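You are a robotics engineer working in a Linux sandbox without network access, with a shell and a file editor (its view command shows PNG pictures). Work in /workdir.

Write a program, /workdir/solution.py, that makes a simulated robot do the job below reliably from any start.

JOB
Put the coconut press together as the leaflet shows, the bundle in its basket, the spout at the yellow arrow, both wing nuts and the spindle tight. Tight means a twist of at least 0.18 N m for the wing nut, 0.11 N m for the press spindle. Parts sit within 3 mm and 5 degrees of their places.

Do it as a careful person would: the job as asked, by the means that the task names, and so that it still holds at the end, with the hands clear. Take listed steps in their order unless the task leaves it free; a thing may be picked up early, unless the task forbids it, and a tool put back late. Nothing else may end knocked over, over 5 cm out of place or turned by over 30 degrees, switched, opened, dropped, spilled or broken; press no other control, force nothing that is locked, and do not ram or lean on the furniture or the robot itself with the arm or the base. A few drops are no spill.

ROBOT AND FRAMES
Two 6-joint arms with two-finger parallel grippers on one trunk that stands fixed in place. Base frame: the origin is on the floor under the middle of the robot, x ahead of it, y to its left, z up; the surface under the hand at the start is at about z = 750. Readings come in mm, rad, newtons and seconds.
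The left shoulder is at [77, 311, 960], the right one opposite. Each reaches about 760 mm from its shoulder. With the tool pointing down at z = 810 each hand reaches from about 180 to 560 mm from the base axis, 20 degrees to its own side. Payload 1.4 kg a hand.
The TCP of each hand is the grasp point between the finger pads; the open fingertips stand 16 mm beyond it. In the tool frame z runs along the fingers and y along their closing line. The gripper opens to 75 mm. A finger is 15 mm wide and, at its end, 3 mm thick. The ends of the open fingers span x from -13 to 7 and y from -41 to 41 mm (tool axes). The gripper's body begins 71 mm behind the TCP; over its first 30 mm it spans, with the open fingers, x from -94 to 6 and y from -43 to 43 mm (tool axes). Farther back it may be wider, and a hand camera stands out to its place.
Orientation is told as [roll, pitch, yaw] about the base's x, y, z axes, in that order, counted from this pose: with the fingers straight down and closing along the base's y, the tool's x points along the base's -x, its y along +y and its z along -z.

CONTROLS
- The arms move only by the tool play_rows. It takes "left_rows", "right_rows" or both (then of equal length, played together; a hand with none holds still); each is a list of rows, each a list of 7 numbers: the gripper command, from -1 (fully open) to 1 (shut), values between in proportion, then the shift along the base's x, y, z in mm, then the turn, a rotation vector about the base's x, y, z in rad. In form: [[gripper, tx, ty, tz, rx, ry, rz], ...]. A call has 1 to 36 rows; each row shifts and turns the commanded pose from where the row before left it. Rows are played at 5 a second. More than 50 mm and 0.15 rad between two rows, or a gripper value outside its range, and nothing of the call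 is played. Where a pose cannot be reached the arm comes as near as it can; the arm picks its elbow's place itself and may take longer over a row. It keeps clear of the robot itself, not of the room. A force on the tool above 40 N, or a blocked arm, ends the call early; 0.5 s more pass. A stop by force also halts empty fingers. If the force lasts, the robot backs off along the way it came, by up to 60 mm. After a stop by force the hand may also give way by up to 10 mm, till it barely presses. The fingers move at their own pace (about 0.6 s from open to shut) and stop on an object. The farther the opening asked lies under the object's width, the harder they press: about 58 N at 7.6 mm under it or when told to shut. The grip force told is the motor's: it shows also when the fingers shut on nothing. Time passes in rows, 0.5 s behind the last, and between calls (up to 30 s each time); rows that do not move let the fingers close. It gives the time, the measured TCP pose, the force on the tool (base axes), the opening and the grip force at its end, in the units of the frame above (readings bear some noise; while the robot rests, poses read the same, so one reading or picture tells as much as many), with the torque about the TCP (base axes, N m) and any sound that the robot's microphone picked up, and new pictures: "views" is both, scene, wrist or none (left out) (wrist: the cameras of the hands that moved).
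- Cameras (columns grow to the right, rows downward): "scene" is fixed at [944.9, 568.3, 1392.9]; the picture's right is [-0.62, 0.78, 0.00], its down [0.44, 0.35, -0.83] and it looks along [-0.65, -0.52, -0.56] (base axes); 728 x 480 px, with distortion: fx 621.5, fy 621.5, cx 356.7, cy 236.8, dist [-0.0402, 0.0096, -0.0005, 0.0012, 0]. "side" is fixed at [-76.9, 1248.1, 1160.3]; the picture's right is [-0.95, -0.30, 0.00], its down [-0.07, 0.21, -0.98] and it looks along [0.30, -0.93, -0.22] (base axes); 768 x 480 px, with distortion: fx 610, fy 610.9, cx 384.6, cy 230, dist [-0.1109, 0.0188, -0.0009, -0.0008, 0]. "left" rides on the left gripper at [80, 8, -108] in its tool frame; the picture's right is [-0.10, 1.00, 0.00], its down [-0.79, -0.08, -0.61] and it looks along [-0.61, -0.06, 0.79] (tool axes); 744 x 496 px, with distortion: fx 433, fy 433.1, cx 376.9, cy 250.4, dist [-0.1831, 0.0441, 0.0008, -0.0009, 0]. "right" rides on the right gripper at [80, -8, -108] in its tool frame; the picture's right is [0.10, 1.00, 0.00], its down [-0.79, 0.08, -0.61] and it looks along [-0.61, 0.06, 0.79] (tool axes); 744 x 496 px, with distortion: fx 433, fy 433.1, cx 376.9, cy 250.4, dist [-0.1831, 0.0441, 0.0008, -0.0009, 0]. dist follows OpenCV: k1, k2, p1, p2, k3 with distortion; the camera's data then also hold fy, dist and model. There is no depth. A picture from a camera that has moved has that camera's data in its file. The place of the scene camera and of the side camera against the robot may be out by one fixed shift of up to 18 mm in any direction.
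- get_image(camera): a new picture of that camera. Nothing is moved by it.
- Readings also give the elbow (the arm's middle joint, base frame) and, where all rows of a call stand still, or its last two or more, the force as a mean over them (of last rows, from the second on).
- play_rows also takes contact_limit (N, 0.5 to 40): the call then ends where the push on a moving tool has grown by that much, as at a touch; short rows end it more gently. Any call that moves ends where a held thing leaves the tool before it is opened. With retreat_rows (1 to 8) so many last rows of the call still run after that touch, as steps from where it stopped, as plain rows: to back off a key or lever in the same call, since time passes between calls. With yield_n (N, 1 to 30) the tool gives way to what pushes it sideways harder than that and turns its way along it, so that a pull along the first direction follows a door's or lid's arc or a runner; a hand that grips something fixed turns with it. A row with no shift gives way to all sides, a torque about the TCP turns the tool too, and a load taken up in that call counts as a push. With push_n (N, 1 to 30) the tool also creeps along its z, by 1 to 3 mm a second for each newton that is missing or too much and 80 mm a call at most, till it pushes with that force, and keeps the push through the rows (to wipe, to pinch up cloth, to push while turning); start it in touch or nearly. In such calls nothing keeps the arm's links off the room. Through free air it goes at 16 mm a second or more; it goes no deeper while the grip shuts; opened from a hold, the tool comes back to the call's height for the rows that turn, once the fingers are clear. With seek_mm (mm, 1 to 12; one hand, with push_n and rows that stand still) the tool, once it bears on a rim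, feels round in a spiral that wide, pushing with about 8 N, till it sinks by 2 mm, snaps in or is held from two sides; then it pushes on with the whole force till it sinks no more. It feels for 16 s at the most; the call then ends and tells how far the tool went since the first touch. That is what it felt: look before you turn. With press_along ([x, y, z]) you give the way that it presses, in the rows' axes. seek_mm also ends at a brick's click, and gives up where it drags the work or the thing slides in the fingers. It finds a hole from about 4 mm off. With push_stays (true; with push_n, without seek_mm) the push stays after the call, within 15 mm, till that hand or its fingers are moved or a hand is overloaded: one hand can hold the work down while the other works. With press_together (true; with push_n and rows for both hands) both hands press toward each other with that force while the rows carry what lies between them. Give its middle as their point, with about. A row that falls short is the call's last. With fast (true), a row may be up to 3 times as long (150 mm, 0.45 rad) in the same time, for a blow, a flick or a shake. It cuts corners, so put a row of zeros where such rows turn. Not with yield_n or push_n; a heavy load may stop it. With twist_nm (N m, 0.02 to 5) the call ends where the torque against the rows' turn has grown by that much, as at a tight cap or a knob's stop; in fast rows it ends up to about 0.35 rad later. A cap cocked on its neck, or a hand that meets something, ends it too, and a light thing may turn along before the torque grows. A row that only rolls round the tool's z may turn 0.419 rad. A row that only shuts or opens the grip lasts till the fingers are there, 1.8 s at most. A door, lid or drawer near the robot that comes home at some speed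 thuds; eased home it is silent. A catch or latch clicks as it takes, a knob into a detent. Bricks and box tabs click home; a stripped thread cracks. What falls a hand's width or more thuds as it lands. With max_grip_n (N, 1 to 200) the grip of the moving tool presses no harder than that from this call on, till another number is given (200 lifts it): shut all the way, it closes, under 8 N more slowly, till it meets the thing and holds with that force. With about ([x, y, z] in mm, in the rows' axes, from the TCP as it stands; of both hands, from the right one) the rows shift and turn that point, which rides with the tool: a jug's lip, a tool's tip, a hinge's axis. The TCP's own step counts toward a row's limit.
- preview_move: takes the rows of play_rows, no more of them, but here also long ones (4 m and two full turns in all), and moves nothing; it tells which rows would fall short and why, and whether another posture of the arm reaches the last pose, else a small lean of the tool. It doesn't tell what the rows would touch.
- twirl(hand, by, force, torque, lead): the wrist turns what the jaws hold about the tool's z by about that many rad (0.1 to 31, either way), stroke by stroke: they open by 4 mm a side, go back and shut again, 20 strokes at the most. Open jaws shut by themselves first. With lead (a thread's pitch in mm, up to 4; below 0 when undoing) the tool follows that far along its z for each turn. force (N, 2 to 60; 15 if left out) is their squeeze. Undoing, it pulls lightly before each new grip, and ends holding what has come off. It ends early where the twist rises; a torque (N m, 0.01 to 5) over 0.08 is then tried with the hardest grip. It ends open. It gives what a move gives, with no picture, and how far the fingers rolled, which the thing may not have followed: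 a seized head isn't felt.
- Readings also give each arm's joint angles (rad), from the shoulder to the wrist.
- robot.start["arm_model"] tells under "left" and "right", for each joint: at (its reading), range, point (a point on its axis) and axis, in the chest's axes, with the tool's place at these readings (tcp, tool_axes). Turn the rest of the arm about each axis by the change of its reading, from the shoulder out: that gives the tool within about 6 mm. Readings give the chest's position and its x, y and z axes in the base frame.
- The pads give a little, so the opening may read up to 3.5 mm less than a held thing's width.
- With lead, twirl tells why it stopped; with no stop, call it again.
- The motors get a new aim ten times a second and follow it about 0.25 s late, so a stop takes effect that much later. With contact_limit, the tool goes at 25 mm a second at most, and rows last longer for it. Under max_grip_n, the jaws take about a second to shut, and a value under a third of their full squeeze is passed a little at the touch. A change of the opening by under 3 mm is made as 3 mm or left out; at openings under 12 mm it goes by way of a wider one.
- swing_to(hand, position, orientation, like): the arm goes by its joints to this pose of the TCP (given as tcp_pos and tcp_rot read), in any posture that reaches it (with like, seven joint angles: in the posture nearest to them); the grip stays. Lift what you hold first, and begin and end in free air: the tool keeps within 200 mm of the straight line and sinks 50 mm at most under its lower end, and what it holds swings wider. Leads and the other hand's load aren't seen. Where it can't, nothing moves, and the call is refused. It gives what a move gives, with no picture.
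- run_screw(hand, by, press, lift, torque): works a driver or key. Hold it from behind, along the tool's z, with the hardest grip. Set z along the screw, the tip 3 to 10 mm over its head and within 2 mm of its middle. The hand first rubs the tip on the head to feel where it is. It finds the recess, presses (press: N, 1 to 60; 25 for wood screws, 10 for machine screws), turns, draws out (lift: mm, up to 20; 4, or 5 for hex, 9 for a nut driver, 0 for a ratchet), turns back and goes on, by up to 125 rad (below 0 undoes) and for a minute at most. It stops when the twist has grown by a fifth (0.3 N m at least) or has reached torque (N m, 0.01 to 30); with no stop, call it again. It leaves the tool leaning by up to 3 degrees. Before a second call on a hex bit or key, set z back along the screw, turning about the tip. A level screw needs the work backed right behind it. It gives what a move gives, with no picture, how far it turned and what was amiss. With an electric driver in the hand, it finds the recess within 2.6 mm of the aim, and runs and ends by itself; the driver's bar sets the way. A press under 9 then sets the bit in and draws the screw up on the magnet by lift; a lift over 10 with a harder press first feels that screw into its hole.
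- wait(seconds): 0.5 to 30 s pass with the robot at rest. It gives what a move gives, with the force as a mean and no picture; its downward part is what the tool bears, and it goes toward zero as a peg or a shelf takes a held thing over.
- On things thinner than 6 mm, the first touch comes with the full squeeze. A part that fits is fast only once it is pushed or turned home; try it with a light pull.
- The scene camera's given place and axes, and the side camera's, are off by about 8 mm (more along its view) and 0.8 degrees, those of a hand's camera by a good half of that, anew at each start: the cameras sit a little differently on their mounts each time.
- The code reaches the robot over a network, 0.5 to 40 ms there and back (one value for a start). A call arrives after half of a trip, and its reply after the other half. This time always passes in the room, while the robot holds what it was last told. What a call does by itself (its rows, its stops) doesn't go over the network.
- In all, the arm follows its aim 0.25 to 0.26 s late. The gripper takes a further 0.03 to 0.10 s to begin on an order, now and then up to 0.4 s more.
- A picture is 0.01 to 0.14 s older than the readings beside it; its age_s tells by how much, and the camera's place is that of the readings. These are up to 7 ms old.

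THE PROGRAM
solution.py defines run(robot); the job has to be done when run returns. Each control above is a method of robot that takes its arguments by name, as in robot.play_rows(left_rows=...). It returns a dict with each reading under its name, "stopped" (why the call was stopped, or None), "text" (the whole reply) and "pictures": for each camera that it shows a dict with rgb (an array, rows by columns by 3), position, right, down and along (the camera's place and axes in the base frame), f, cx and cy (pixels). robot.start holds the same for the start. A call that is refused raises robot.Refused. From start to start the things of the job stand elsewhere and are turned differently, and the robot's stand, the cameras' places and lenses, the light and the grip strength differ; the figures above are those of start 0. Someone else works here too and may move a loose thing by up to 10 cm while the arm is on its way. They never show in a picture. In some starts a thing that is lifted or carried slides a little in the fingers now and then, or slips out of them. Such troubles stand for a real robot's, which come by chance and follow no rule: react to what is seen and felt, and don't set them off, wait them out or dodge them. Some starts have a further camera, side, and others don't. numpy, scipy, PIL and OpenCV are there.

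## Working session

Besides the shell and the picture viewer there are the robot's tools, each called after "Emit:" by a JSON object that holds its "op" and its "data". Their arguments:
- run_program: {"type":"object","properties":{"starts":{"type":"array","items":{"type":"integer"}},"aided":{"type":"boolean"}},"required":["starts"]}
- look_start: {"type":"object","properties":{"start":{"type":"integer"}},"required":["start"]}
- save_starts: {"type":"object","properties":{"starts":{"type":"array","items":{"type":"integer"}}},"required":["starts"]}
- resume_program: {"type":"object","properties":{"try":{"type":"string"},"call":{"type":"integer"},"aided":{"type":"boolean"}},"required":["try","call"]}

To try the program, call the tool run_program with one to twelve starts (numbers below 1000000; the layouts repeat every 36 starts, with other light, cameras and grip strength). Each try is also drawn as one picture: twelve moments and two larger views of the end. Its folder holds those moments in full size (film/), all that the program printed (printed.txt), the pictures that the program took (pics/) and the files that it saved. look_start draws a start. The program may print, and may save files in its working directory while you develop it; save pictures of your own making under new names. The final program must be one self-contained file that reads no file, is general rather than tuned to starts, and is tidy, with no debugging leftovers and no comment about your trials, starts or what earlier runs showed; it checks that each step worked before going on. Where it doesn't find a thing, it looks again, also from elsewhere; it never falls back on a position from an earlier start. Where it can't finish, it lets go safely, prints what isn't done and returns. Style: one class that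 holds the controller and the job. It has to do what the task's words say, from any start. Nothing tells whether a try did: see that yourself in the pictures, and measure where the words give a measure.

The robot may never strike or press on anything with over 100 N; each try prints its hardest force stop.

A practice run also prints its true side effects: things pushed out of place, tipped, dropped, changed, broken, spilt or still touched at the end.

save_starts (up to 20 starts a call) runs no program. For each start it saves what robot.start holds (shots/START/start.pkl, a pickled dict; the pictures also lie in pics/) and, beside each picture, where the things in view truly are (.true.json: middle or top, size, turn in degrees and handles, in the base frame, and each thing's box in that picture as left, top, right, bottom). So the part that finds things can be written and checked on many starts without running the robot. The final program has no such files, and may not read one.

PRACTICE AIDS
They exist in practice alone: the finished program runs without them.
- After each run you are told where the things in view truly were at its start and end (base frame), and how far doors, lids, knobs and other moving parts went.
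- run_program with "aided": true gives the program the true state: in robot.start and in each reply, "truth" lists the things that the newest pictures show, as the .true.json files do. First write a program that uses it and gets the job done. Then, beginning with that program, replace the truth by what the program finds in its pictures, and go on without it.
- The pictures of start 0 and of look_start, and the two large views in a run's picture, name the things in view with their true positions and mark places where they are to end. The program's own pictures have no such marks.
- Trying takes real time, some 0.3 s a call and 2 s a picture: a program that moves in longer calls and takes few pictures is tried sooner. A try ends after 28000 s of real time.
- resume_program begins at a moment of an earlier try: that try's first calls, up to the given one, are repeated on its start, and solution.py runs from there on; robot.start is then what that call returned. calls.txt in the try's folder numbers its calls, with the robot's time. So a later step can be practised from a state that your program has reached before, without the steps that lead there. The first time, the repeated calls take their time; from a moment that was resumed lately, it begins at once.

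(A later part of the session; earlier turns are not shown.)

```bash
cd /workdir && cat src/e_*.py src/f_*.py src/g_*.py
```

```text
# ---------------------------------------------------------------- searching a picture for a thing

PAINTS = np.array(['black', 'brass', 'green', 'pale', 'red', 'shade', 'steel'])
SIGHTS = unit(thinned(unit(np.mgrid[-9:9:18j, -9:9:18j, -9:9:18j].reshape(3, -1).T), .27))


def sketches_of(body, view):
    """The edge points of a body as seen from each of the SIGHTS."""
    if body.sketches is None:
        found = []
        for sight in SIGHTS:
            camera = pose(body.middle + 420 * sight, turn(turn_onto(Z, -sight)))
            edges = visible_edges(view, camera, np.eye(4), body)
            shares = np.cumsum(edges.weight / edges.weight.sum() + .25 * edges.telltale / (edges.telltale.sum() + 3))
            edges = subset(edges, np.searchsorted(shares, (np.arange(56) + .5) / 56 * shares[-1]))
            found.append((edges.world, edges.tangents, np.searchsorted(PAINTS, edges.paint)))
        body.sketches = Record(**dict(zip(('points', 'tangents', 'paint'), map(np.array, zip(*found)))))
    return body.sketches


def chart(view, camera, blinds):
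    """Maps of a picture: the distance to an edge of each of 8 directions, the borders of each paint, what is free."""
    dx, dy = (d - .55 * d.mean(-1, keepdims=True) for d in (view.dx, view.dy))
    doubled = cv2.GaussianBlur(np.stack([(dx * dx - dy * dy).sum(-1), 2 * (dx * dy).sum(-1)], -1), (0, 0), .7) @ [1, 1j]
    slope = 100 * np.sqrt(doubled) / (1.2 + view.rgb.mean(-1) / 70)
    edges = cv2.Canny(slope.real.astype(np.int16), slope.imag.astype(np.int16), 70, 140, L2gradient=True) > 0
    gaps = [cv2.distanceTransform(np.uint8(~(edges & (np.abs(wrapped(np.angle(doubled) - angle)) < .65))),
                                  cv2.DIST_L2, 3) for angle in circle(8)]
    around = np.ones((7, 7))
    borders = [cv2.dilate(cv2.dilate(share, around) * (1 - .8 * cv2.erode(share, around) * (share.min() < 1)), around)
               for share in (np.float32(paint_share(paint, view.rgb)) for paint in PAINTS)]
    grid = np.stack(np.meshgrid(*(np.arange(1.5, size, 4) for size in view.size)), -1)
    eye, rays = camera[:3, 3], to_rays(view.lens, grid.reshape(-1, 2)) @ camera[:3, :3].T
    ranges = (TABLE - eye[2]) / np.minimum(rays[:, 2], -.01)
    free = (cast(blinds, eye, rays)[0] > ranges) & (ranges < 700)
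    free = cv2.resize(np.uint8(free.reshape(grid.shape[:2])), tuple(view.size), interpolation=cv2.INTER_NEAREST)
    free = cv2.erode(free, around, borderValue=0) > 0
    return Record(gaps=np.array(gaps), borders=np.array(borders), free=free, spots=np.argwhere(edges & free))


def search(view, camera, maps, body, dice, count=12000):
    """The likeliest poses of a body at rest on the bench: throws that put one of its edge points on an edge of
    the picture, of which the best are improved by trial."""
    sketches, eye = sketches_of(body, view), camera[:3, 3]

    def sketch(T, toward_eye):
        return subset(sketches, (np.einsum('nij,ni->nj', T[:, :3, :3], toward_eye) @ SIGHTS.T).argmax(1))

    def merit(T, width):
        edges, seen = sketch(T, eye - carry(T, [body.middle])[:, 0]), inverse(camera) @ T
        points, tangents = carry(seen, edges.points), edges.tangents @ np.swapaxes(seen[:, :3, :3], 1, 2)
        x, y = np.moveaxis(np.clip(to_pixels(view.lens, points) + .5, 0, view.size - 1).astype(int), -1, 0)
        heading = tangents * points[..., 2:] - points * tangents[..., 2:]
        way = np.round(np.arctan2(heading[..., 1], heading[..., 0]) * 8 / np.pi).astype(int)
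        along, across = (1 / (1 + (maps.gaps[(way + k) % 8, y, x] / width) ** 2) for k in (4, 0))
        votes = (along - .35 * across) * (.1 + maps.borders[edges.paint, y, x])
        return np.where(maps.free[y, x], votes, .2).mean(1) - .08 * (T[:, 2, :3] @ body.rests[0, 2, :3] < .7)

    def throws(paint, count):
        odds = maps.borders[paint][tuple(maps.spots.T)].astype(float) ** 3 + 1e-9
        rays = to_rays(view.lens, dice.choice(maps.spots, count, p=odds / odds.sum())[:, ::-1]) @ camera[:3, :3].T
        rests = body.rests[dice.integers(len(body.rests), size=count) * dice.integers(2, size=count)]
        T = about_z(dice.uniform(0, 2 * np.pi, count)) @ rests
        edges = sketch(T, -rays)
        chosen = ((edges.paint == paint) + dice.random(edges.paint.shape)).argmax(1)
        points = carry(T, edges.points[np.arange(count), chosen, None])[:, 0]
        ranges = (body.level + points[:, 2] - eye[2]) / rays[:, 2]
        return pose(eye + ranges[:, None] * rays - points) @ T

    def best(T, width, spacing, most):
        merits = np.concatenate([merit(some, width) for some in np.array_split(T, len(T) // 1500 + 1)])
        order = np.argsort(-merits)
        marks = np.hstack([carry(T[order], [body.middle])[:, 0] / spacing, 1.2 * T[order, 2, :3]])
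        return T[order[np.sort(np.unique(np.round(marks), axis=0, return_index=True)[1])[:most]]]

    if len(maps.spots) == 0:
        return []
    paints, least = np.unique(sketches.paint), 1.2 + body.radius / 70
    T = best(np.vstack([throws(paint, count // len(paints)) for paint in paints]), 2.5 * least, 12, 30)
    for size in (3, 2, 1.3, .8):
        shifts = dice.normal(size=(60, len(T), 3)) * size * least * (np.arange(60) > 0)[:, None, None]
        yaws = shifts[..., 2] * 1.5 / body.radius
        yaws[36:], shifts[36:] = yaws[36:] / 3 + circle(24)[:, None], shifts[36:] / 3
        pivots = np.where(T[:, 2, 2:3] > .9, T[:, :3, 3], carry(T, [body.middle])[:, 0])
        trials = pose(pivots + shifts * [1, 1, 0]) @ about_z(yaws) @ pose(-pivots) @ T
        merits = merit(trials.reshape(-1, 4, 4), least * max(1, .6 * size)).reshape(60, -1)
        T = trials[merits.argmax(0), np.arange(len(T))]
    T = best(T, least, 20, 5)
    return list(zip(T, merit(T, least)))


# ---------------------------------------------------------------- the job

def sigmas(shift, rotation):
    return np.r_[np.broadcast_to(shift, 3), np.broadcast_to(rotation, 3)]


# An arm's faults: offsets of its joints, their sag per N m, a fixed shift of the tool, and slack that comes and goes.
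USUAL_FAULTS = np.array([[0, 0, -20, 0, 0, 0], [0, .8, 4, 5, 4, 0], [0] * 6, [0] * 6]) / 1000
FAULT_SPREAD = np.array([[.006, .008, .025, .05, .04, .04], [0, .0006, .002, .003, .003, 0], sigmas(15, .002),
                         sigmas(.7, .003)])
PARKED = np.array([-.45, 0., 1.55, 1.4, np.pi / 2, 0.])
SURVEY = between([[-.3, .05, 1.55, 1.42, 1.55, 1.3], [-.15, .05, 1.55, 1.42, 1.05, 1.5], [.3, .15, 1.5, 1.4, .92, 1.8]],
                 np.linspace(0, 2, 5))
APPROACH, LIFT, STROKE_LIFT, RELEASE, SCREWING_REACH = 42., 36., 14., 63., 575.


class PressJob:
    """Puts the press together.

    One Kalman filter holds the poses of all things, the mounts of the hand cameras and the faults of the arms;
    every picture corrects it. A step that has to be begun again raises InterruptedError, and one that cannot be
    done raises RuntimeError."""

    def __init__(self, robot):
        self.robot, self.dice = robot, np.random.default_rng(1)
        self.spread, self.frames = np.zeros((0, 0)), []
        self.arms = self.left, self.right = self.add_arm('left', 1), self.add_arm('right', -1)
        self.things = {name: self.add_frame(name, np.eye(4), np.zeros(6), None, shape=body, credit=0., last=None)
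                       for name, body in THINGS.items()}
        self.base, self.bounds = self.things['base'], [(np.eye(4), UNSURVEYED)]
        self.read(robot.start)
        for arm in self.arms:
            self.learn(self.rates(arm)[:3], np.eye(3) / 30, (arm.told - self.place(arm))[:3, 3] / 30)

    # ------------------------------------------------------------ what the robot believes

    def add_unknowns(self, deviations):
        self.spread = block_diag(self.spread, np.diag(np.ravel(deviations) ** 2))
        return slice(len(self.spread) - np.size(deviations), len(self.spread))

    def add_frame(self, name, T, deviations, parent, **more):
        self.frames.append(Record(name=name, T=T, parent=parent, slot=self.add_unknowns(deviations), **more))
        return self.frames[-1]

    def add_arm(self, name, side):
        tool = told_tool(self.robot.start, name)
        arm = Record(name=name, side=side, q=posture(side, tool), aim=posture(side, tool), grip=75., load=None,
                     faults=USUAL_FAULTS.copy(), slot=self.add_unknowns(FAULT_SPREAD), mounted=False)
        mount = inverse(tool) @ told_pose(self.robot.start['pictures'][name])
        arm.camera = self.add_frame(name + ' camera', mount, sigmas(5.5, .006), arm)
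        return arm

    def read(self, reply):
        """Takes in the readings of a reply; the farther an arm has moved, the less is known of its slack."""
        for arm in self.arms:
            arm.told, arm.opening = told_tool(reply, arm.name), reply[arm.name + '_grip_width']
            arm.q, before = posture(arm.side, arm.told), arm.q
            arm.motions, arm.weight = arm_statics(arm.side, arm.q)
            kept, slack = np.exp(-norm(arm.q - before)), slice(arm.slot.stop - 6, arm.slot.stop)
            arm.faults[3] *= kept
            self.spread[slack] *= kept
            self.spread[:, slack] *= kept
            self.spread[slack, slack] += np.diag(FAULT_SPREAD[3] ** 2) * (1 - kept ** 2)
        self.reply = reply

    def place(self, frame):
        """The pose of a thing, a camera or an arm's tool in the robot's base frame."""
        if frame is None:
            return np.eye(4)
        if frame in self.arms:
            return self.tool_at(frame, frame.q, frame.weight)
        return self.place(frame.parent) @ frame.T

    def tool_at(self, arm, q, weight):
        offsets, sag, shift, slack = arm.faults
        T = tool_pose(arm.side, q + offsets + sag * weight)
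        return pose(T[..., :3, 3] + (shift + slack)[:3], turn((shift + slack)[3:]) @ T[..., :3, :3])

    def posture_for(self, arm, T):
        """The joint readings at which the tool truly has these poses."""
        offsets, sag, shift, slack = arm.faults
        q = posture(arm.side, pose(T[..., :3, 3] - (shift + slack)[:3], turn(-(shift + slack)[3:]) @ T[..., :3, :3]))
        q, near = q - offsets, leeway(q) > -.15
        q[near] -= sag * arm_statics(arm.side, q[near])[1]
        return q

    def rates(self, frame):
        """How a frame's pose changes with each unknown."""
        rates = np.zeros((6, len(self.spread)))
        if frame in self.arms:
            rates[:, frame.slot] = np.hstack([frame.motions.T, frame.motions.T * frame.weight, np.eye(6), np.eye(6)])
        elif frame is not None:
            axes = self.place(frame.parent)[:3, :3]
            rates = lever(axes @ frame.T[:3, 3]) @ self.rates(frame.parent)
            rates[:, frame.slot] = block_diag(axes, axes)
        return rates

    def rates_against(self, frame, other):
        return self.rates(frame) - lever((self.place(frame) - self.place(other))[:3, 3]) @ self.rates(other)

    def learn(self, rates, information, vector, noise=0.):
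        """The filter's update by a measurement that is given in information form."""
        shared = self.spread @ rates.T
        gain = shared @ inverse(np.eye(len(rates)) + information @ (rates @ shared + noise))
        change = gain @ vector
        self.spread -= gain @ information @ shared.T
        self.spread = (self.spread + self.spread.T) / 2
        for frame in self.frames:
            frame.T = nudged(frame.T, change[frame.slot])
        for arm in self.arms:
            arm.faults += change[arm.slot].reshape(4, 6)

    def doubt(self, thing, shift, rotation):
        """Allows for a move of about this size that was not seen."""
        self.spread[thing.slot, thing.slot] += np.diag(sigmas(shift, rotation) ** 2 * thing.shape.freedom)

    def attach(self, thing, parent):
        """From now on the thing rides on this frame: an arm, the base or, with None, the table."""
        back = inverse(self.place(parent))
        change = np.eye(len(self.spread))
        change[thing.slot] = block_diag(back[:3, :3], back[:3, :3]) @ self.rates_against(thing, parent)
        self.spread = change @ self.spread @ change.T
        thing.T, thing.parent = back @ self.place(thing), parent
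        for arm in self.arms:
            arm.load = thing if arm is parent else None if arm.load is thing else arm.load

    def assume(self, thing, T, deviations, parent=None):
        """Forgets what was known of a thing and starts anew from this pose."""
        self.attach(thing, parent)
        self.spread[thing.slot], self.spread[:, thing.slot] = 0, 0
        self.spread[thing.slot, thing.slot] = np.diag(deviations ** 2)
        thing.T, thing.credit = T, max(thing.credit, .2)

    def lose(self, thing):
        self.attach(thing, None)
        thing.credit, thing.last = 0., carry(self.place(thing), thing.shape.middle)

    def known(self, but=()):
        return [thing for thing in self.things.values() if thing.credit > 0 and thing not in but]

    def bodies(self, but=()):
        return [(np.eye(4), TRUNK)] + [(self.place(thing), thing.shape) for thing in self.known(but)]

    def arm_bodies(self, arm):
        links, tool = link_poses(arm.side, arm.q), self.place(arm)
        return [(links[i], body) for i, body in LINK_SHAPES.items()] + hand_bodies(tool, arm.opening) + [(tool, CAMERA)]

    def other(self, arm):
        return self.left if arm is self.right else self.right

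    # ------------------------------------------------------------ moving

    def play(self, arm, aims, **options):
        """Plays a row for each commanded posture; tells why the rows were cut short, or None."""
        for first in range(0, len(aims), 36):
            chunk = np.vstack([arm.aim, aims[first:first + 36]])
            poses = tool_pose(arm.side, chunk)
            rows = [[1 - arm.grip / 37.5, *step_between(A, B).tolist()] for A, B in zip(poses, poses[1:])]
            self.read(self.robot.play_rows(**{arm.name + '_rows': rows}, **options))
            cut = self.reply['stopped'] or ('a row fell short' if 'short' in self.reply['text'] else None)
            arm.aim = arm.q.copy() if cut else chunk[-1]
            if arm.load and arm.grip == 0 and arm.opening < (.8 if 'left the tool' in str(cut) else .3) * arm.held:
                self.lose(arm.load)
                raise InterruptedError
            if cut:
                return cut
        return None

    def drive(self, arm, path, pace=1., lead=None, spin=None, **options):
        """Moves through postures, starting and ending gently. The aim leads by what friction holds back.

        pace is the speed as a share of that of plain rows; spin is the same for turning, where that differs."""
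        knots, spin = np.vstack([arm.q, path]), spin or pace
        fine = between(knots, np.linspace(0, len(knots) - 1, 16 * len(knots) - 15))
        if lead is None:
            swings = accumulate(np.diff(fine, axis=0) / .003, lambda a, b: np.clip(a + b, -1, 1), initial=np.zeros(6))
            lead = FRICTION * np.array(list(swings)) + self.burden(arm, fine)
        fine = np.vstack([arm.aim, (fine + lead)[1:]])
        poses = tool_pose(arm.side, fine)
        shifts = norm(np.diff(poses[:, :3, 3], axis=0), axis=1) / 44 / pace
        turns = norm(turn_of(poses[1:, :3, :3] @ np.swapaxes(poses[:-1, :3, :3], 1, 2)), axis=1) / .135 / spin
        effort = np.r_[0, np.cumsum(np.max([shifts, turns, np.abs(np.diff(fine, axis=0)).max(1) / .22 / spin], 0))]
        count = int(effort[-1]) + 4
        speeds = np.minimum(1, np.minimum(np.arange(1, count + 1) / 2, np.arange(count, 0, -1) / 4))
        where = np.interp(np.cumsum(speeds) / speeds.sum() * effort[-1], effort, np.arange(len(fine)))
        return self.play(arm, between(fine, where), fast=spin > 1, **options)

    def burden(self, arm, q):
        """The lead of the aim that bears the weight of what the hand holds."""
        return arm_statics(arm.side, q)[0][..., 2] / STIFFNESS * (arm.load.shape.mass * 9.81e-3 if arm.load else 0)

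    def line(self, arm, target):
        start = self.place(arm)
        step = step_between(start, target)
        count = int(max(norm(step[:3]) / 12, norm(step[3:]) / .1)) + 1
        path = self.posture_for(arm, nudged(start, np.outer(np.arange(1, count + 1) / count, step)))
        return np.clip(path, LOWEST, HIGHEST)

    def glide(self, arm, target, pace=.35, **options):
        """Moves the tool along a straight line."""
        return self.drive(arm, self.line(arm, target), pace, **options)

    def arrive(self, arm, target, way, within, tries=4):
        """Backs off a little and comes in again along the way, until the tool is this close to the target.

        Every joint arrives from the same side each time, so that its friction repeats and can be allowed for."""
        goal, before = self.posture_for(arm, np.array([target, pose(-3 * way) @ target]))
        lead = arm.aim - arm.q
        rub = lead - self.burden(arm, goal)
        heading = np.sign(np.where(np.abs(goal - before) > .001, goal - before, rub))
        lead = np.where(heading * rub > .3 * FRICTION, lead, lead - rub + heading * FRICTION)
        for _ in range(tries):
            if self.miss(arm, target) < within:
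                break
            back = heading * (2 * FRICTION + .014)
            self.play(arm, goal + lead - np.outer([1, 1, .55, .2, 0], back))
            lead = lead + .6 * np.clip(goal - arm.q, -.015, .015)
        return self.miss(arm, target)

    def miss(self, arm, target):
        """How far (mm) the tool, or the leading end of its load, is from the target; a load's height counts less."""
        tool = self.place(arm)
        points = carry(arm.load.T, guides_of(arm.load.shape)) if arm.load else np.zeros((1, 3))
        shifts = (carry(target, points) - carry(tool, points)) * [1, 1, .3 if arm.load else 1]
        return max(norm(shifts, axis=1).max(), 30 * norm(step_between(tool, target)[3:]))

    def set_grip(self, arm, opening, rows=1, **options):
        arm.grip = float(np.clip(opening, 0, 75))
        self.play(arm, np.tile(arm.aim, (rows, 1)), **options)

    def room(self, arm, q, bodies, opening=None, cargo=np.zeros((0, 3))):
        """For each posture, the room that the arm has, with points (tool frame) that it carries."""
        middles, radii = hand_balls(max(arm.opening, arm.grip) if opening is None else opening)
        links = link_poses(arm.side, q)
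        points = np.concatenate([carry(self.tool_at(arm, q, arm.weight), np.vstack([middles, cargo]))]
                                + [carry(links[i], balls) for i, balls in LINK_BALLS.items()], 1)
        radii = np.r_[radii, np.zeros(len(cargo)), np.full(sum(map(len, LINK_BALLS.values())), 45)]
        return np.minimum(clearance(bodies + self.bounds, points, radii), (points[..., 2] - radii).min(1) - TABLE)

    def obstacles(self, arm, but=()):
        return self.bodies([arm.load, *but]) + self.arm_bodies(self.other(arm))

    def travel(self, arm, goal, pace=1.):
        """Moves to a posture by way of two others, chosen for a short path with much room."""
        bodies = self.obstacles(arm)
        cargo = carry(arm.load.T, arm.load.shape.skin) if arm.load else np.zeros((0, 3))
        ends = np.array([arm.q, goal])
        least = min(5, self.room(arm, ends, bodies, cargo=cargo).min() - 1.5)

        def length(a, b):
            return norm((a - b) * [400, 400, 300, 200, 160, 110], axis=-1)

        def cost(a, b):
            room = self.room(arm, np.linspace(a, b, int(length(a, b) / 12) + 2), bodies, cargo=cargo)
            return length(a, b) * np.mean(1 + ((30 - room) / 9) ** 2) if room.min() > least else np.inf

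        def stops(end, count, reach):
            tool = tool_pose(arm.side, end)
            inward = unit((shoulder(arm.side) - tool[:3, 3]) * [1, 1, 0])
            shares = self.dice.uniform([.1, -.15, 0], [1, .6, .4], (count, 3)) * self.dice.uniform(.2, 1, (count, 1))
            near = posture(arm.side, pose(reach * shares @ [Z, inward, -tool[:3, 2]]) @ tool)
            near = np.clip(near + self.dice.normal(size=near.shape) * (reach - 220) / 1000, LOWEST, HIGHEST)
            return np.vstack([end, near]), np.array([0] + [cost(end, q) + 20 for q in near])

        for reach in (220, 350, 500):
            (firsts, costs_in), (seconds, costs_out) = (stops(end, 12, reach) for end in ends)
            spans = length(firsts[:, None], seconds)
            bounds = costs_in[:, None] + costs_out + spans
            best, path = np.inf, None
            for rank, (i, j) in enumerate(zip(*np.unravel_index(np.argsort(bounds, axis=None), bounds.shape))):
                if bounds[i, j] * (1 + rank / 100) >= best:
                    break
                total = bounds[i, j] - spans[i, j] + cost(firsts[i], seconds[j])
                if total < best:
                    best, path = total, np.array([firsts[i], seconds[j], goal])
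            if path is not None:
                return self.drive(arm, path, pace * (.7 if arm.load else 1))
        return 'no free path'
```

```bash
cd /workdir && cat src/h_*.py src/i_*.py
```

```text
    # ------------------------------------------------------------ looking

    def picture(self, arm):
        view = prepare(self.robot.get_image(camera=arm.name)['pictures'][arm.name], arm)
        if not arm.mounted and arm.load is None:
            self.find_mount(view)
        return view

    def find_mount(self, view):
        """Finds how a camera sits on its hand from the outlines of the fingers."""
        camera = view.arm.camera
        mount, rates = camera.T, np.eye(len(self.spread))[camera.slot]
        for reach in (None, None, 4):
            gone = step_between(camera.T, mount)
            fit = match_edges(view, finger_edges(view, mount, view.arm.opening), np.diag(sigmas(5.5, .006) ** 2),
                              -gone, reach)
            mount = nudged(mount, fit.step)
        if fit.match > .65:
            self.learn(rates, fit.information / 3, (fit.vector + fit.information @ gone) / 3,
                       np.diag(sigmas(.15, .001) ** 2))
            view.arm.mounted = True

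    def blinds(self, arm, but=()):
        """All that may hide something from a hand's camera."""
        return self.bodies(but) + self.arm_bodies(self.other(arm)) + hand_bodies(self.place(arm), arm.opening)

    def track(self, view, thing, new=False):
        """Corrects the belief by a thing's edges. Tells whether it is there, or None if the picture cannot show it.

        A new thing, just come upon in this picture, has to show its telltale."""
        camera, T, body = self.place(view.arm.camera), self.place(thing), thing.shape
        rates = self.rates_against(thing, view.arm.camera)
        sight = (T - camera)[:3, 3]
        noise = body.rough ** 2 * block_diag(np.eye(3) + np.outer(sight, sight) * 2 / body.radius ** 2,
                                             np.eye(3) * 2 / body.radius ** 2)
        spread = rates @ self.spread @ rates.T + noise
        scope = np.diag(sigmas([4, 4, 8], .09) ** 2) if new else spread + np.diag(sigmas(1.2, .5 / body.radius) ** 2)
        fit = fit_shape(view, camera, T, body, scope, self.blinds(view.arm, [thing])) if norm(sight) < 650 else None
        if fit is None or (new and body.marked and fit.telltale < .22):
            return None
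        shown = min(1., fit.edges.weight.sum() / 50)
        if fit.match < body.match + .25 * (1 - shown):
            if shown > .6 and thing.parent is None:
                thing.credit -= .35 * shown
            return False if shown > .6 else None
        step = step_between(T, fit.T)
        if step @ np.linalg.solve(np.eye(6) + fit.information @ spread, fit.information @ step) > 30:
            self.doubt(thing, norm(step[:3]), norm(step[3:]))
        self.learn(rates, fit.information, fit.vector, noise)
        thing.credit, thing.last = min(1., thing.credit + shown * fit.match), carry(self.place(thing), body.middle)
        return True

    def find_heading(self, view, thing):
        """Turns a thing about its axis to where the picture shows its telltale, if that is not where it was."""
        camera, T, body = self.place(view.arm.camera), self.place(thing), thing.shape
        scope, blinds = np.diag(sigmas(2, .02) ** 2), self.blinds(view.arm, [thing])
        scope[3:, 3:] += np.outer(T[:3, 2], T[:3, 2]) * .1 ** 2
        angles, merits = circle(24)[:24 // body.ways], []
        for angle in angles:
            fit = fit_shape(view, camera, T @ about_z(angle), body, scope, blinds)
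            merits.append(fit.telltale if fit and fit.match > body.match else 0)
            if merits[0] > .35:
                return
        if max(merits) > max(.45, merits[0] + .25):
            thing.T = thing.T @ about_z(angles[np.argmax(merits)])
            self.doubt(thing, 0, .15 * np.abs(thing.T[:3, 2]))

    def look(self, arm, things, turned=None):
        """Takes a picture with a hand's camera and tells for each of the things whether it is where it should be."""
        view = self.picture(arm)
        if turned and turned.shape.ways:
            self.find_heading(view, turned)
        return [self.track(view, thing) for thing in things]

    def viewpoint(self, arm, points, away, but=(), bonus=lambda rays: -rays[:, 2], shun=()):
        """A posture from which the hand's camera sees the points from about that far, or None."""
        points, mount = np.reshape(points, (-1, 3)), arm.camera.T
        axes = Rotation.random(9000, self.dice).as_matrix()
        rays = axes @ mount[:3, :3] @ unit(np.array([0, -.27, 1]))
        ranges = away * self.dice.uniform(.9, 1.5, len(axes)) ** 2
        eyes = points.mean(0) - ranges[:, None] * rays
        q = self.posture_for(arm, pose(eyes - axes @ mount[:3, 3], axes))
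        merit = bonus(rays) - np.abs(np.log(ranges / away)) - .12 * norm(q - arm.q, axis=1) - .2 * axes[:, 2, 2]
        fit = np.flatnonzero((leeway(q) > .1) & (np.abs(q[:, 4] - np.pi / 2) < .9) & (rays[:, 2] < 0))
        fit = fit[np.argsort(-merit[fit])][:400]
        bodies = self.obstacles(arm) + list(shun)
        fit = fit[self.room(arm, q[fit], bodies) > 25] if len(fit) else fit
        for point in points:
            toward = eyes[fit] - point
            merit[fit] -= 2 / len(points) * (cast(self.obstacles(arm, but), point, unit(toward))[0] < ranges[fit])
        return q[fit[np.argmax(merit[fit])]] if len(fit) else None

    def nearer_arm(self, point):
        """The empty hand that is nearer to a point."""
        return min(self.arms, key=lambda arm: (arm.load is not None, norm(point - shoulder(arm.side))))

    def scan(self, arm):
        """Takes a picture and searches it for the things that are not known."""
        view = self.picture(arm)
        for thing in self.known():
            self.track(view, thing)
        camera = self.place(arm.camera)
        maps = chart(view, camera, self.blinds(arm, [thing for thing in self.known() if thing.shape.level == TABLE]))
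        wanted = {id(thing.shape): thing.shape for thing in self.things.values() if thing.credit <= 0}
        shot = Record(arm=arm, picture=view.picture, reply=self.reply, camera=camera)
        return [Record(shot=shot, shape=body, T=T, middle=carry(T, body.middle), merit=merit)
                for body in wanted.values() for T, merit in search(view, camera, maps, body, self.dice)]

    def recall(self, shot):
        """Goes back to the readings of an earlier picture, and gives that picture."""
        self.read(shot.reply)
        return prepare(shot.picture, shot.arm)

    def is_vacant(self, thing, T):
        """Whether the thing could be at this pose: within the arms' range, and not inside something else."""
        body, middle = thing.shape, carry(T, thing.shape.middle)
        others = [(self.place(other), other.shape) for other in self.known([thing]) if other.parent is not thing
                  and other.parent not in self.arms and (other.shape.level == TABLE) == (body.level == TABLE)]
        return (min(norm((middle - shoulder(side))[:2]) for side in (1, -1)) < 700
                and clearance([(B, b) for B, b in self.bounds if b is SURROUNDINGS], middle[None]) > 0
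                and clearance(others, carry(T, body.skin)) > -6
                and all(norm((carry(B, b.middle) - middle)[:2]) > .7 * (b.half[1] + body.half[1]) for B, b in others))

    def identify(self, sightings, things, least):
        """Takes for each unknown thing the best sighting that the other pictures bear out."""
        now, shots = self.reply, {id(sighting.shot): sighting.shot for sighting in sightings}

        def support(one):
            return one.merit + .3 * sum(max(other.merit - .5, 0) for other in sightings if other.shape is one.shape
                                        and other.shot is not one.shot and norm(other.middle - one.middle) < 20)

        for thing in things:
            for one in sorted((one for one in sightings if one.shape is thing.shape), key=support, reverse=True):
                if thing.credit > 0 or support(one) < least:
                    break
                view, last = self.recall(one.shot), thing.last
                change = self.place(view.arm.camera) @ inverse(one.shot.camera)
                T = nudged(one.T, FLAT * step_between(one.T, change @ one.T))
                if self.is_vacant(thing, T):
                    self.assume(thing, T, sigmas([40, 40, 4], [.12, .12, .3]) * thing.shape.freedom + sigmas(.1, .001))
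                    thing.credit = .5 if self.track(view, thing, new=True) else 0.
                    for shot in shots.values():
                        if thing.credit > 0 and shot is not one.shot:
                            self.track(self.recall(shot), thing)
                    thing.last = thing.last if thing.credit > 0 else last
                one.merit = 0
        self.read(now)

    def find(self, thing):
        """Searches for a thing that is not known: where it was last, round about, and all over the bench."""
        sightings = []
        for count in range(24):
            if thing.credit > 0:
                return
            spot = self.dice.uniform([260, -500, TABLE], [560, 500, TABLE])
            if thing.last is not None and (count < 6 or count % 3 == 0):
                spot[:2] = thing.last[:2] + self.dice.normal(size=2) * min(25 * count, 120)
            arm = self.nearer_arm(spot)
            if self.go_and_see(arm, spot + 20 * Z, 300):
                sightings += self.scan(arm)
                self.identify(sightings, self.things.values(), max(.45, .68 - .03 * count))
        if thing.credit <= 0:
            raise RuntimeError(f'the {thing.name} is nowhere to be seen')

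    def survey(self):
        """Looks over the whole bench from above with both hands, and finds all that is on it."""
        sightings = []
        for arm in self.arms:
            self.park(arm)
        for arm in self.arms:
            for q in (PARKED, *SURVEY):
                self.travel(arm, q)
                sightings += self.scan(arm)
            self.park(arm)
        boards = [thing for thing in self.things.values() if thing.shape is TRAY]
        self.identify(sightings, [self.base] + boards, .45)
        for board in boards:
            self.find(board)
        right, left = sorted((self.place(board)[:3, 3] for board in boards), key=lambda point: point[1])
        self.bounds = [(pose((left + right) / 2, turn(turn_onto(Y, unit(left - right)) * Z)), SURROUNDINGS)]
        self.identify(sightings, self.things.values(), .5)
        self.bounds += [(self.place(thing), PEG) for thing in self.known() if thing.shape is TUBE]

    def go_and_see(self, arm, point, away, but=()):
        """Brings an empty hand's camera to where it sees a point; tells whether there is such a place."""
        self.park(self.other(arm))
        q = self.viewpoint(arm, point, away, but)
        if q is not None:
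            arm.grip = 75.
            self.travel(arm, q)
        return q is not None

    def inspect(self, thing):
        """Takes a close look at a thing; one that is not where it was is searched for."""
        for _ in range(6):
            self.find(thing)
            middle = carry(self.place(thing), thing.shape.middle)
            arm = self.nearer_arm(middle)
            self.go_and_see(arm, middle, 170 + thing.shape.radius, [thing])
            self.doubt(thing, 3, .05)
            there = self.look(arm, self.known([thing]) + [thing], thing)[-1]
            if there:
                return
            if there is not None:
                self.lose(thing)
        raise RuntimeError(f'the {thing.name} cannot be made out')

    # ------------------------------------------------------------ taking and putting down

    def merits(self, arm, thing, poses, grips, rise, widest=RELEASE, back=APPROACH, least=.3):
        """How well (0 to 1) the arm could hold the thing at each pose by each grip, lift it and draw back from it."""
        tools = (poses[:, None] @ grips.tool).reshape(-1, 4, 4)
        openings = np.tile(np.minimum(grips.opening, widest), len(poses))
        bodies, merit = self.bodies([thing]), 1. * (tools[:, 2, 2] < .6)
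        stages = [(lift, 0) for lift in np.linspace(rise, 0, int(rise / 25) + 2)] + [(0, back), (0, back / 2)] * (back > 0)
        for with_room, (lift, back), opening in product((False, True), stages, np.unique(openings)):
            rows = np.flatnonzero((merit > 0) & (openings == opening))
            for some in np.array_split(rows, len(rows) // 1000 + 1) if len(rows) else ():
                q = self.posture_for(arm, raised(tools[some], lift) @ pose(-back * Z))
                ease = ramp(self.room(arm, q, bodies, opening), least, 4) if with_room else ramp(leeway(q), .03, .3)
                merit[some] = np.minimum(merit[some], ease)
        return (merit * ramp(-tools[:, 2, 2], -.6, 1.)).reshape(len(poses), len(grips.tool))

    def spare_places(self, thing, count=80):
        """Poses in which the thing could be put down on a free part of a board."""
        body, boards = thing.shape, [self.place(board) for board in self.things.values() if board.shape is TRAY]
        spots = self.dice.uniform(-1, 1, (5 * count, 3)) * (TRAY.half - body.half[0] - 8) * [1, 1, 0] + BOARD * Z
        poses = np.array(boards)[self.dice.integers(len(boards), size=len(spots))] @ pose(spots)
        rest = pose(-carry(body.rests[0], body.middle) * [1, 1, 0]) @ body.rests[0]
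        poses = poses @ about_z(self.dice.uniform(0, 2 * np.pi, len(spots))) @ rest
        others = [(T, other) for T, other in self.bodies([thing]) + self.bounds if other is not TRAY]
        return poses[clearance(others, carry(poses, body.skin)) > 15][:count]

    def plan_grip(self, thing, goals, rise, lift, enough):
        """The arm and the grip by which to take the thing, and where to put it down first if no grip serves both ends."""
        grips, here = grips_of(thing.shape), self.place(thing)[None]
        taking = [self.merits(arm, thing, here, grips, lift, 75)[0] * grips.worth for arm in self.arms]

        def best(arm, merit, count, poses, rise):
            rows = np.argsort(-merit * self.dice.uniform(.3, 1, len(merit)))[:np.clip(np.count_nonzero(merit), 1, count)]
            both = merit[rows] * self.merits(arm, thing, poses, subset(grips, rows), rise)
            return both.max(1), rows[both.argmax(1)]

        plans = [Record(merit=merit, arm=arm, row=row, stopover=None) for arm, merits in zip(self.arms, taking)
                 for merit, row in zip(*best(arm, merits, 500, goals, rise))]
        if max(plan.merit for plan in plans) < enough:
            places = self.spare_places(thing)
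            onward = np.max([best(arm, self.merits(arm, thing, goals, grips, rise).max(0) * grips.worth, 120, places,
                                  LIFT)[0] for arm in self.arms], 0)
            plans += [Record(merit=.5 * min(merit, onward[k] + .01 * merit), arm=arm, row=row, stopover=places[k])
                      for arm, merits in zip(self.arms, taking)
                      for k, (merit, row) in enumerate(zip(*best(arm, merits, 60, places, LIFT)))]
        plan = max(plans, key=lambda plan: plan.merit)
        if plan.merit <= 0:
            raise RuntimeError(f'no hand can take the {thing.name}')
        plan.grip = subset(grips, plan.row)
        return plan

    def still_there(self, arm, thing, T):
        """Looks whether the thing is still at this pose, and keeps track of its neighbours too."""
        self.doubt(thing, 3, .04)
        if self.look(arm, self.known([thing]) + [thing])[-1] is False:
            self.lose(thing)
        step = step_between(T, self.place(thing))
        return thing.credit > 0 and norm(step[:3]) < 10 and norm(step[3:]) < .25

    def take(self, arm, thing, grip):
        """Shuts the hand on the thing; tells whether it has it."""
        self.park(self.other(arm))
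        planned, arm.grip = self.place(thing), grip.opening
        if self.travel(arm, self.posture_for(arm, planned @ grip.tool @ pose(-APPROACH * Z))):
            return False
        if not self.still_there(arm, thing, planned):
            return False
        self.glide(arm, self.place(thing) @ grip.tool)
        self.doubt(thing, 1, .02)
        there = self.look(arm, [thing])[0] is not False
        if there and self.miss(arm, self.place(thing) @ grip.tool) > 2.5:
            self.glide(arm, self.place(thing) @ grip.tool)
        if there and self.miss(arm, self.place(thing) @ grip.tool) < 7:
            self.set_grip(arm, 0, 4, max_grip_n=thing.shape.squeeze)
            if max(grip.width - 6, .3 * grip.width) < arm.opening < grip.opening - 9:
                self.attach(thing, arm)
                arm.held, arm.gape = arm.opening, grip.opening
                return True
        self.draw_back(arm, grip.opening)
        distrust(thing.shape, grip)
        return False

    def check_load(self, arm):
        """Looks how the load sits in the fingers."""
        thing, view = arm.load, self.picture(arm)
        for shift, rotation in ((2, .06), (6, .25)):
            self.doubt(thing, shift, rotation)
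            if self.track(view, thing):
                break

    def draw_back(self, arm, opening):
        self.set_grip(arm, opening)
        self.glide(arm, self.place(arm) @ pose(-APPROACH * Z))

    def let_go(self, arm, parent=None):
        """Eases the arm off, opens the hand and draws it back."""
        thing = arm.load
        self.play(arm, np.tile(arm.q + np.clip(arm.aim - arm.q, -FRICTION / 2, FRICTION / 2), (2, 1)))
        self.attach(thing, parent)
        self.draw_back(arm, min(arm.gape, RELEASE))
        self.doubt(thing, 1.5, .03)

    def held_merits(self, arm, poses, rise):
        """The merits of the present grip for bringing the load to each of these poses."""
        grip = Record(tool=inverse(arm.load.T)[None], opening=np.array([arm.gape]))
        return self.merits(arm, arm.load, poses, grip, rise, least=-3)[:, 0]

    def bring(self, arm, T):
        """Carries the load to this pose; tells whether it got there."""
        cut = self.travel(arm, np.clip(self.posture_for(arm, T @ inverse(arm.load.T)), LOWEST, HIGHEST))
        self.check_load(arm)
        return cut is None

    def put_down(self, arm, T=None):
        """Sets the load down on a board: at this pose if the grip allows it, or else wherever it does."""
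        thing = arm.load
        if T is None or self.held_merits(arm, T[None], LIFT)[0] <= 0:
            places = self.spare_places(thing, 200)
            T = places[self.held_merits(arm, places, LIFT).argmax()]
        if self.bring(arm, raised(T, LIFT)):
            self.glide(arm, raised(T, -3.) @ inverse(thing.T), .25)
            self.let_go(arm)
            self.doubt(thing, 3, .1)
            self.look(arm, [thing])

    def park(self, arm):
        if norm(arm.q - PARKED) > .15:
            self.travel(arm, PARKED)

    def fetch(self, thing, seats, rise):
        """Gets the thing into a hand that can bring it to one of these seats on the base; gives the arm and the seat."""
        enough = .1
        for _ in range(10):
            arm = thing.parent
            if arm not in self.arms:
                self.inspect(thing)
                lift = rise if thing.parent is self.base else LIFT
                plan = self.plan_grip(thing, self.place(self.base) @ seats, rise, lift, enough)
                arm = plan.arm
                if not self.take(arm, thing, plan.grip):
                    continue
                self.glide(arm, raised(self.place(arm), lift))
                self.check_load(arm)
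                if plan.stopover is not None:
                    self.put_down(arm, plan.stopover)
                    enough /= 5
                    continue
            merits = self.held_merits(arm, self.place(self.base) @ seats, rise)
            if merits.max() > 0:
                return arm, seats[merits.argmax()]
            self.put_down(arm)
        raise RuntimeError(f'the {thing.name} could not be picked up')
```

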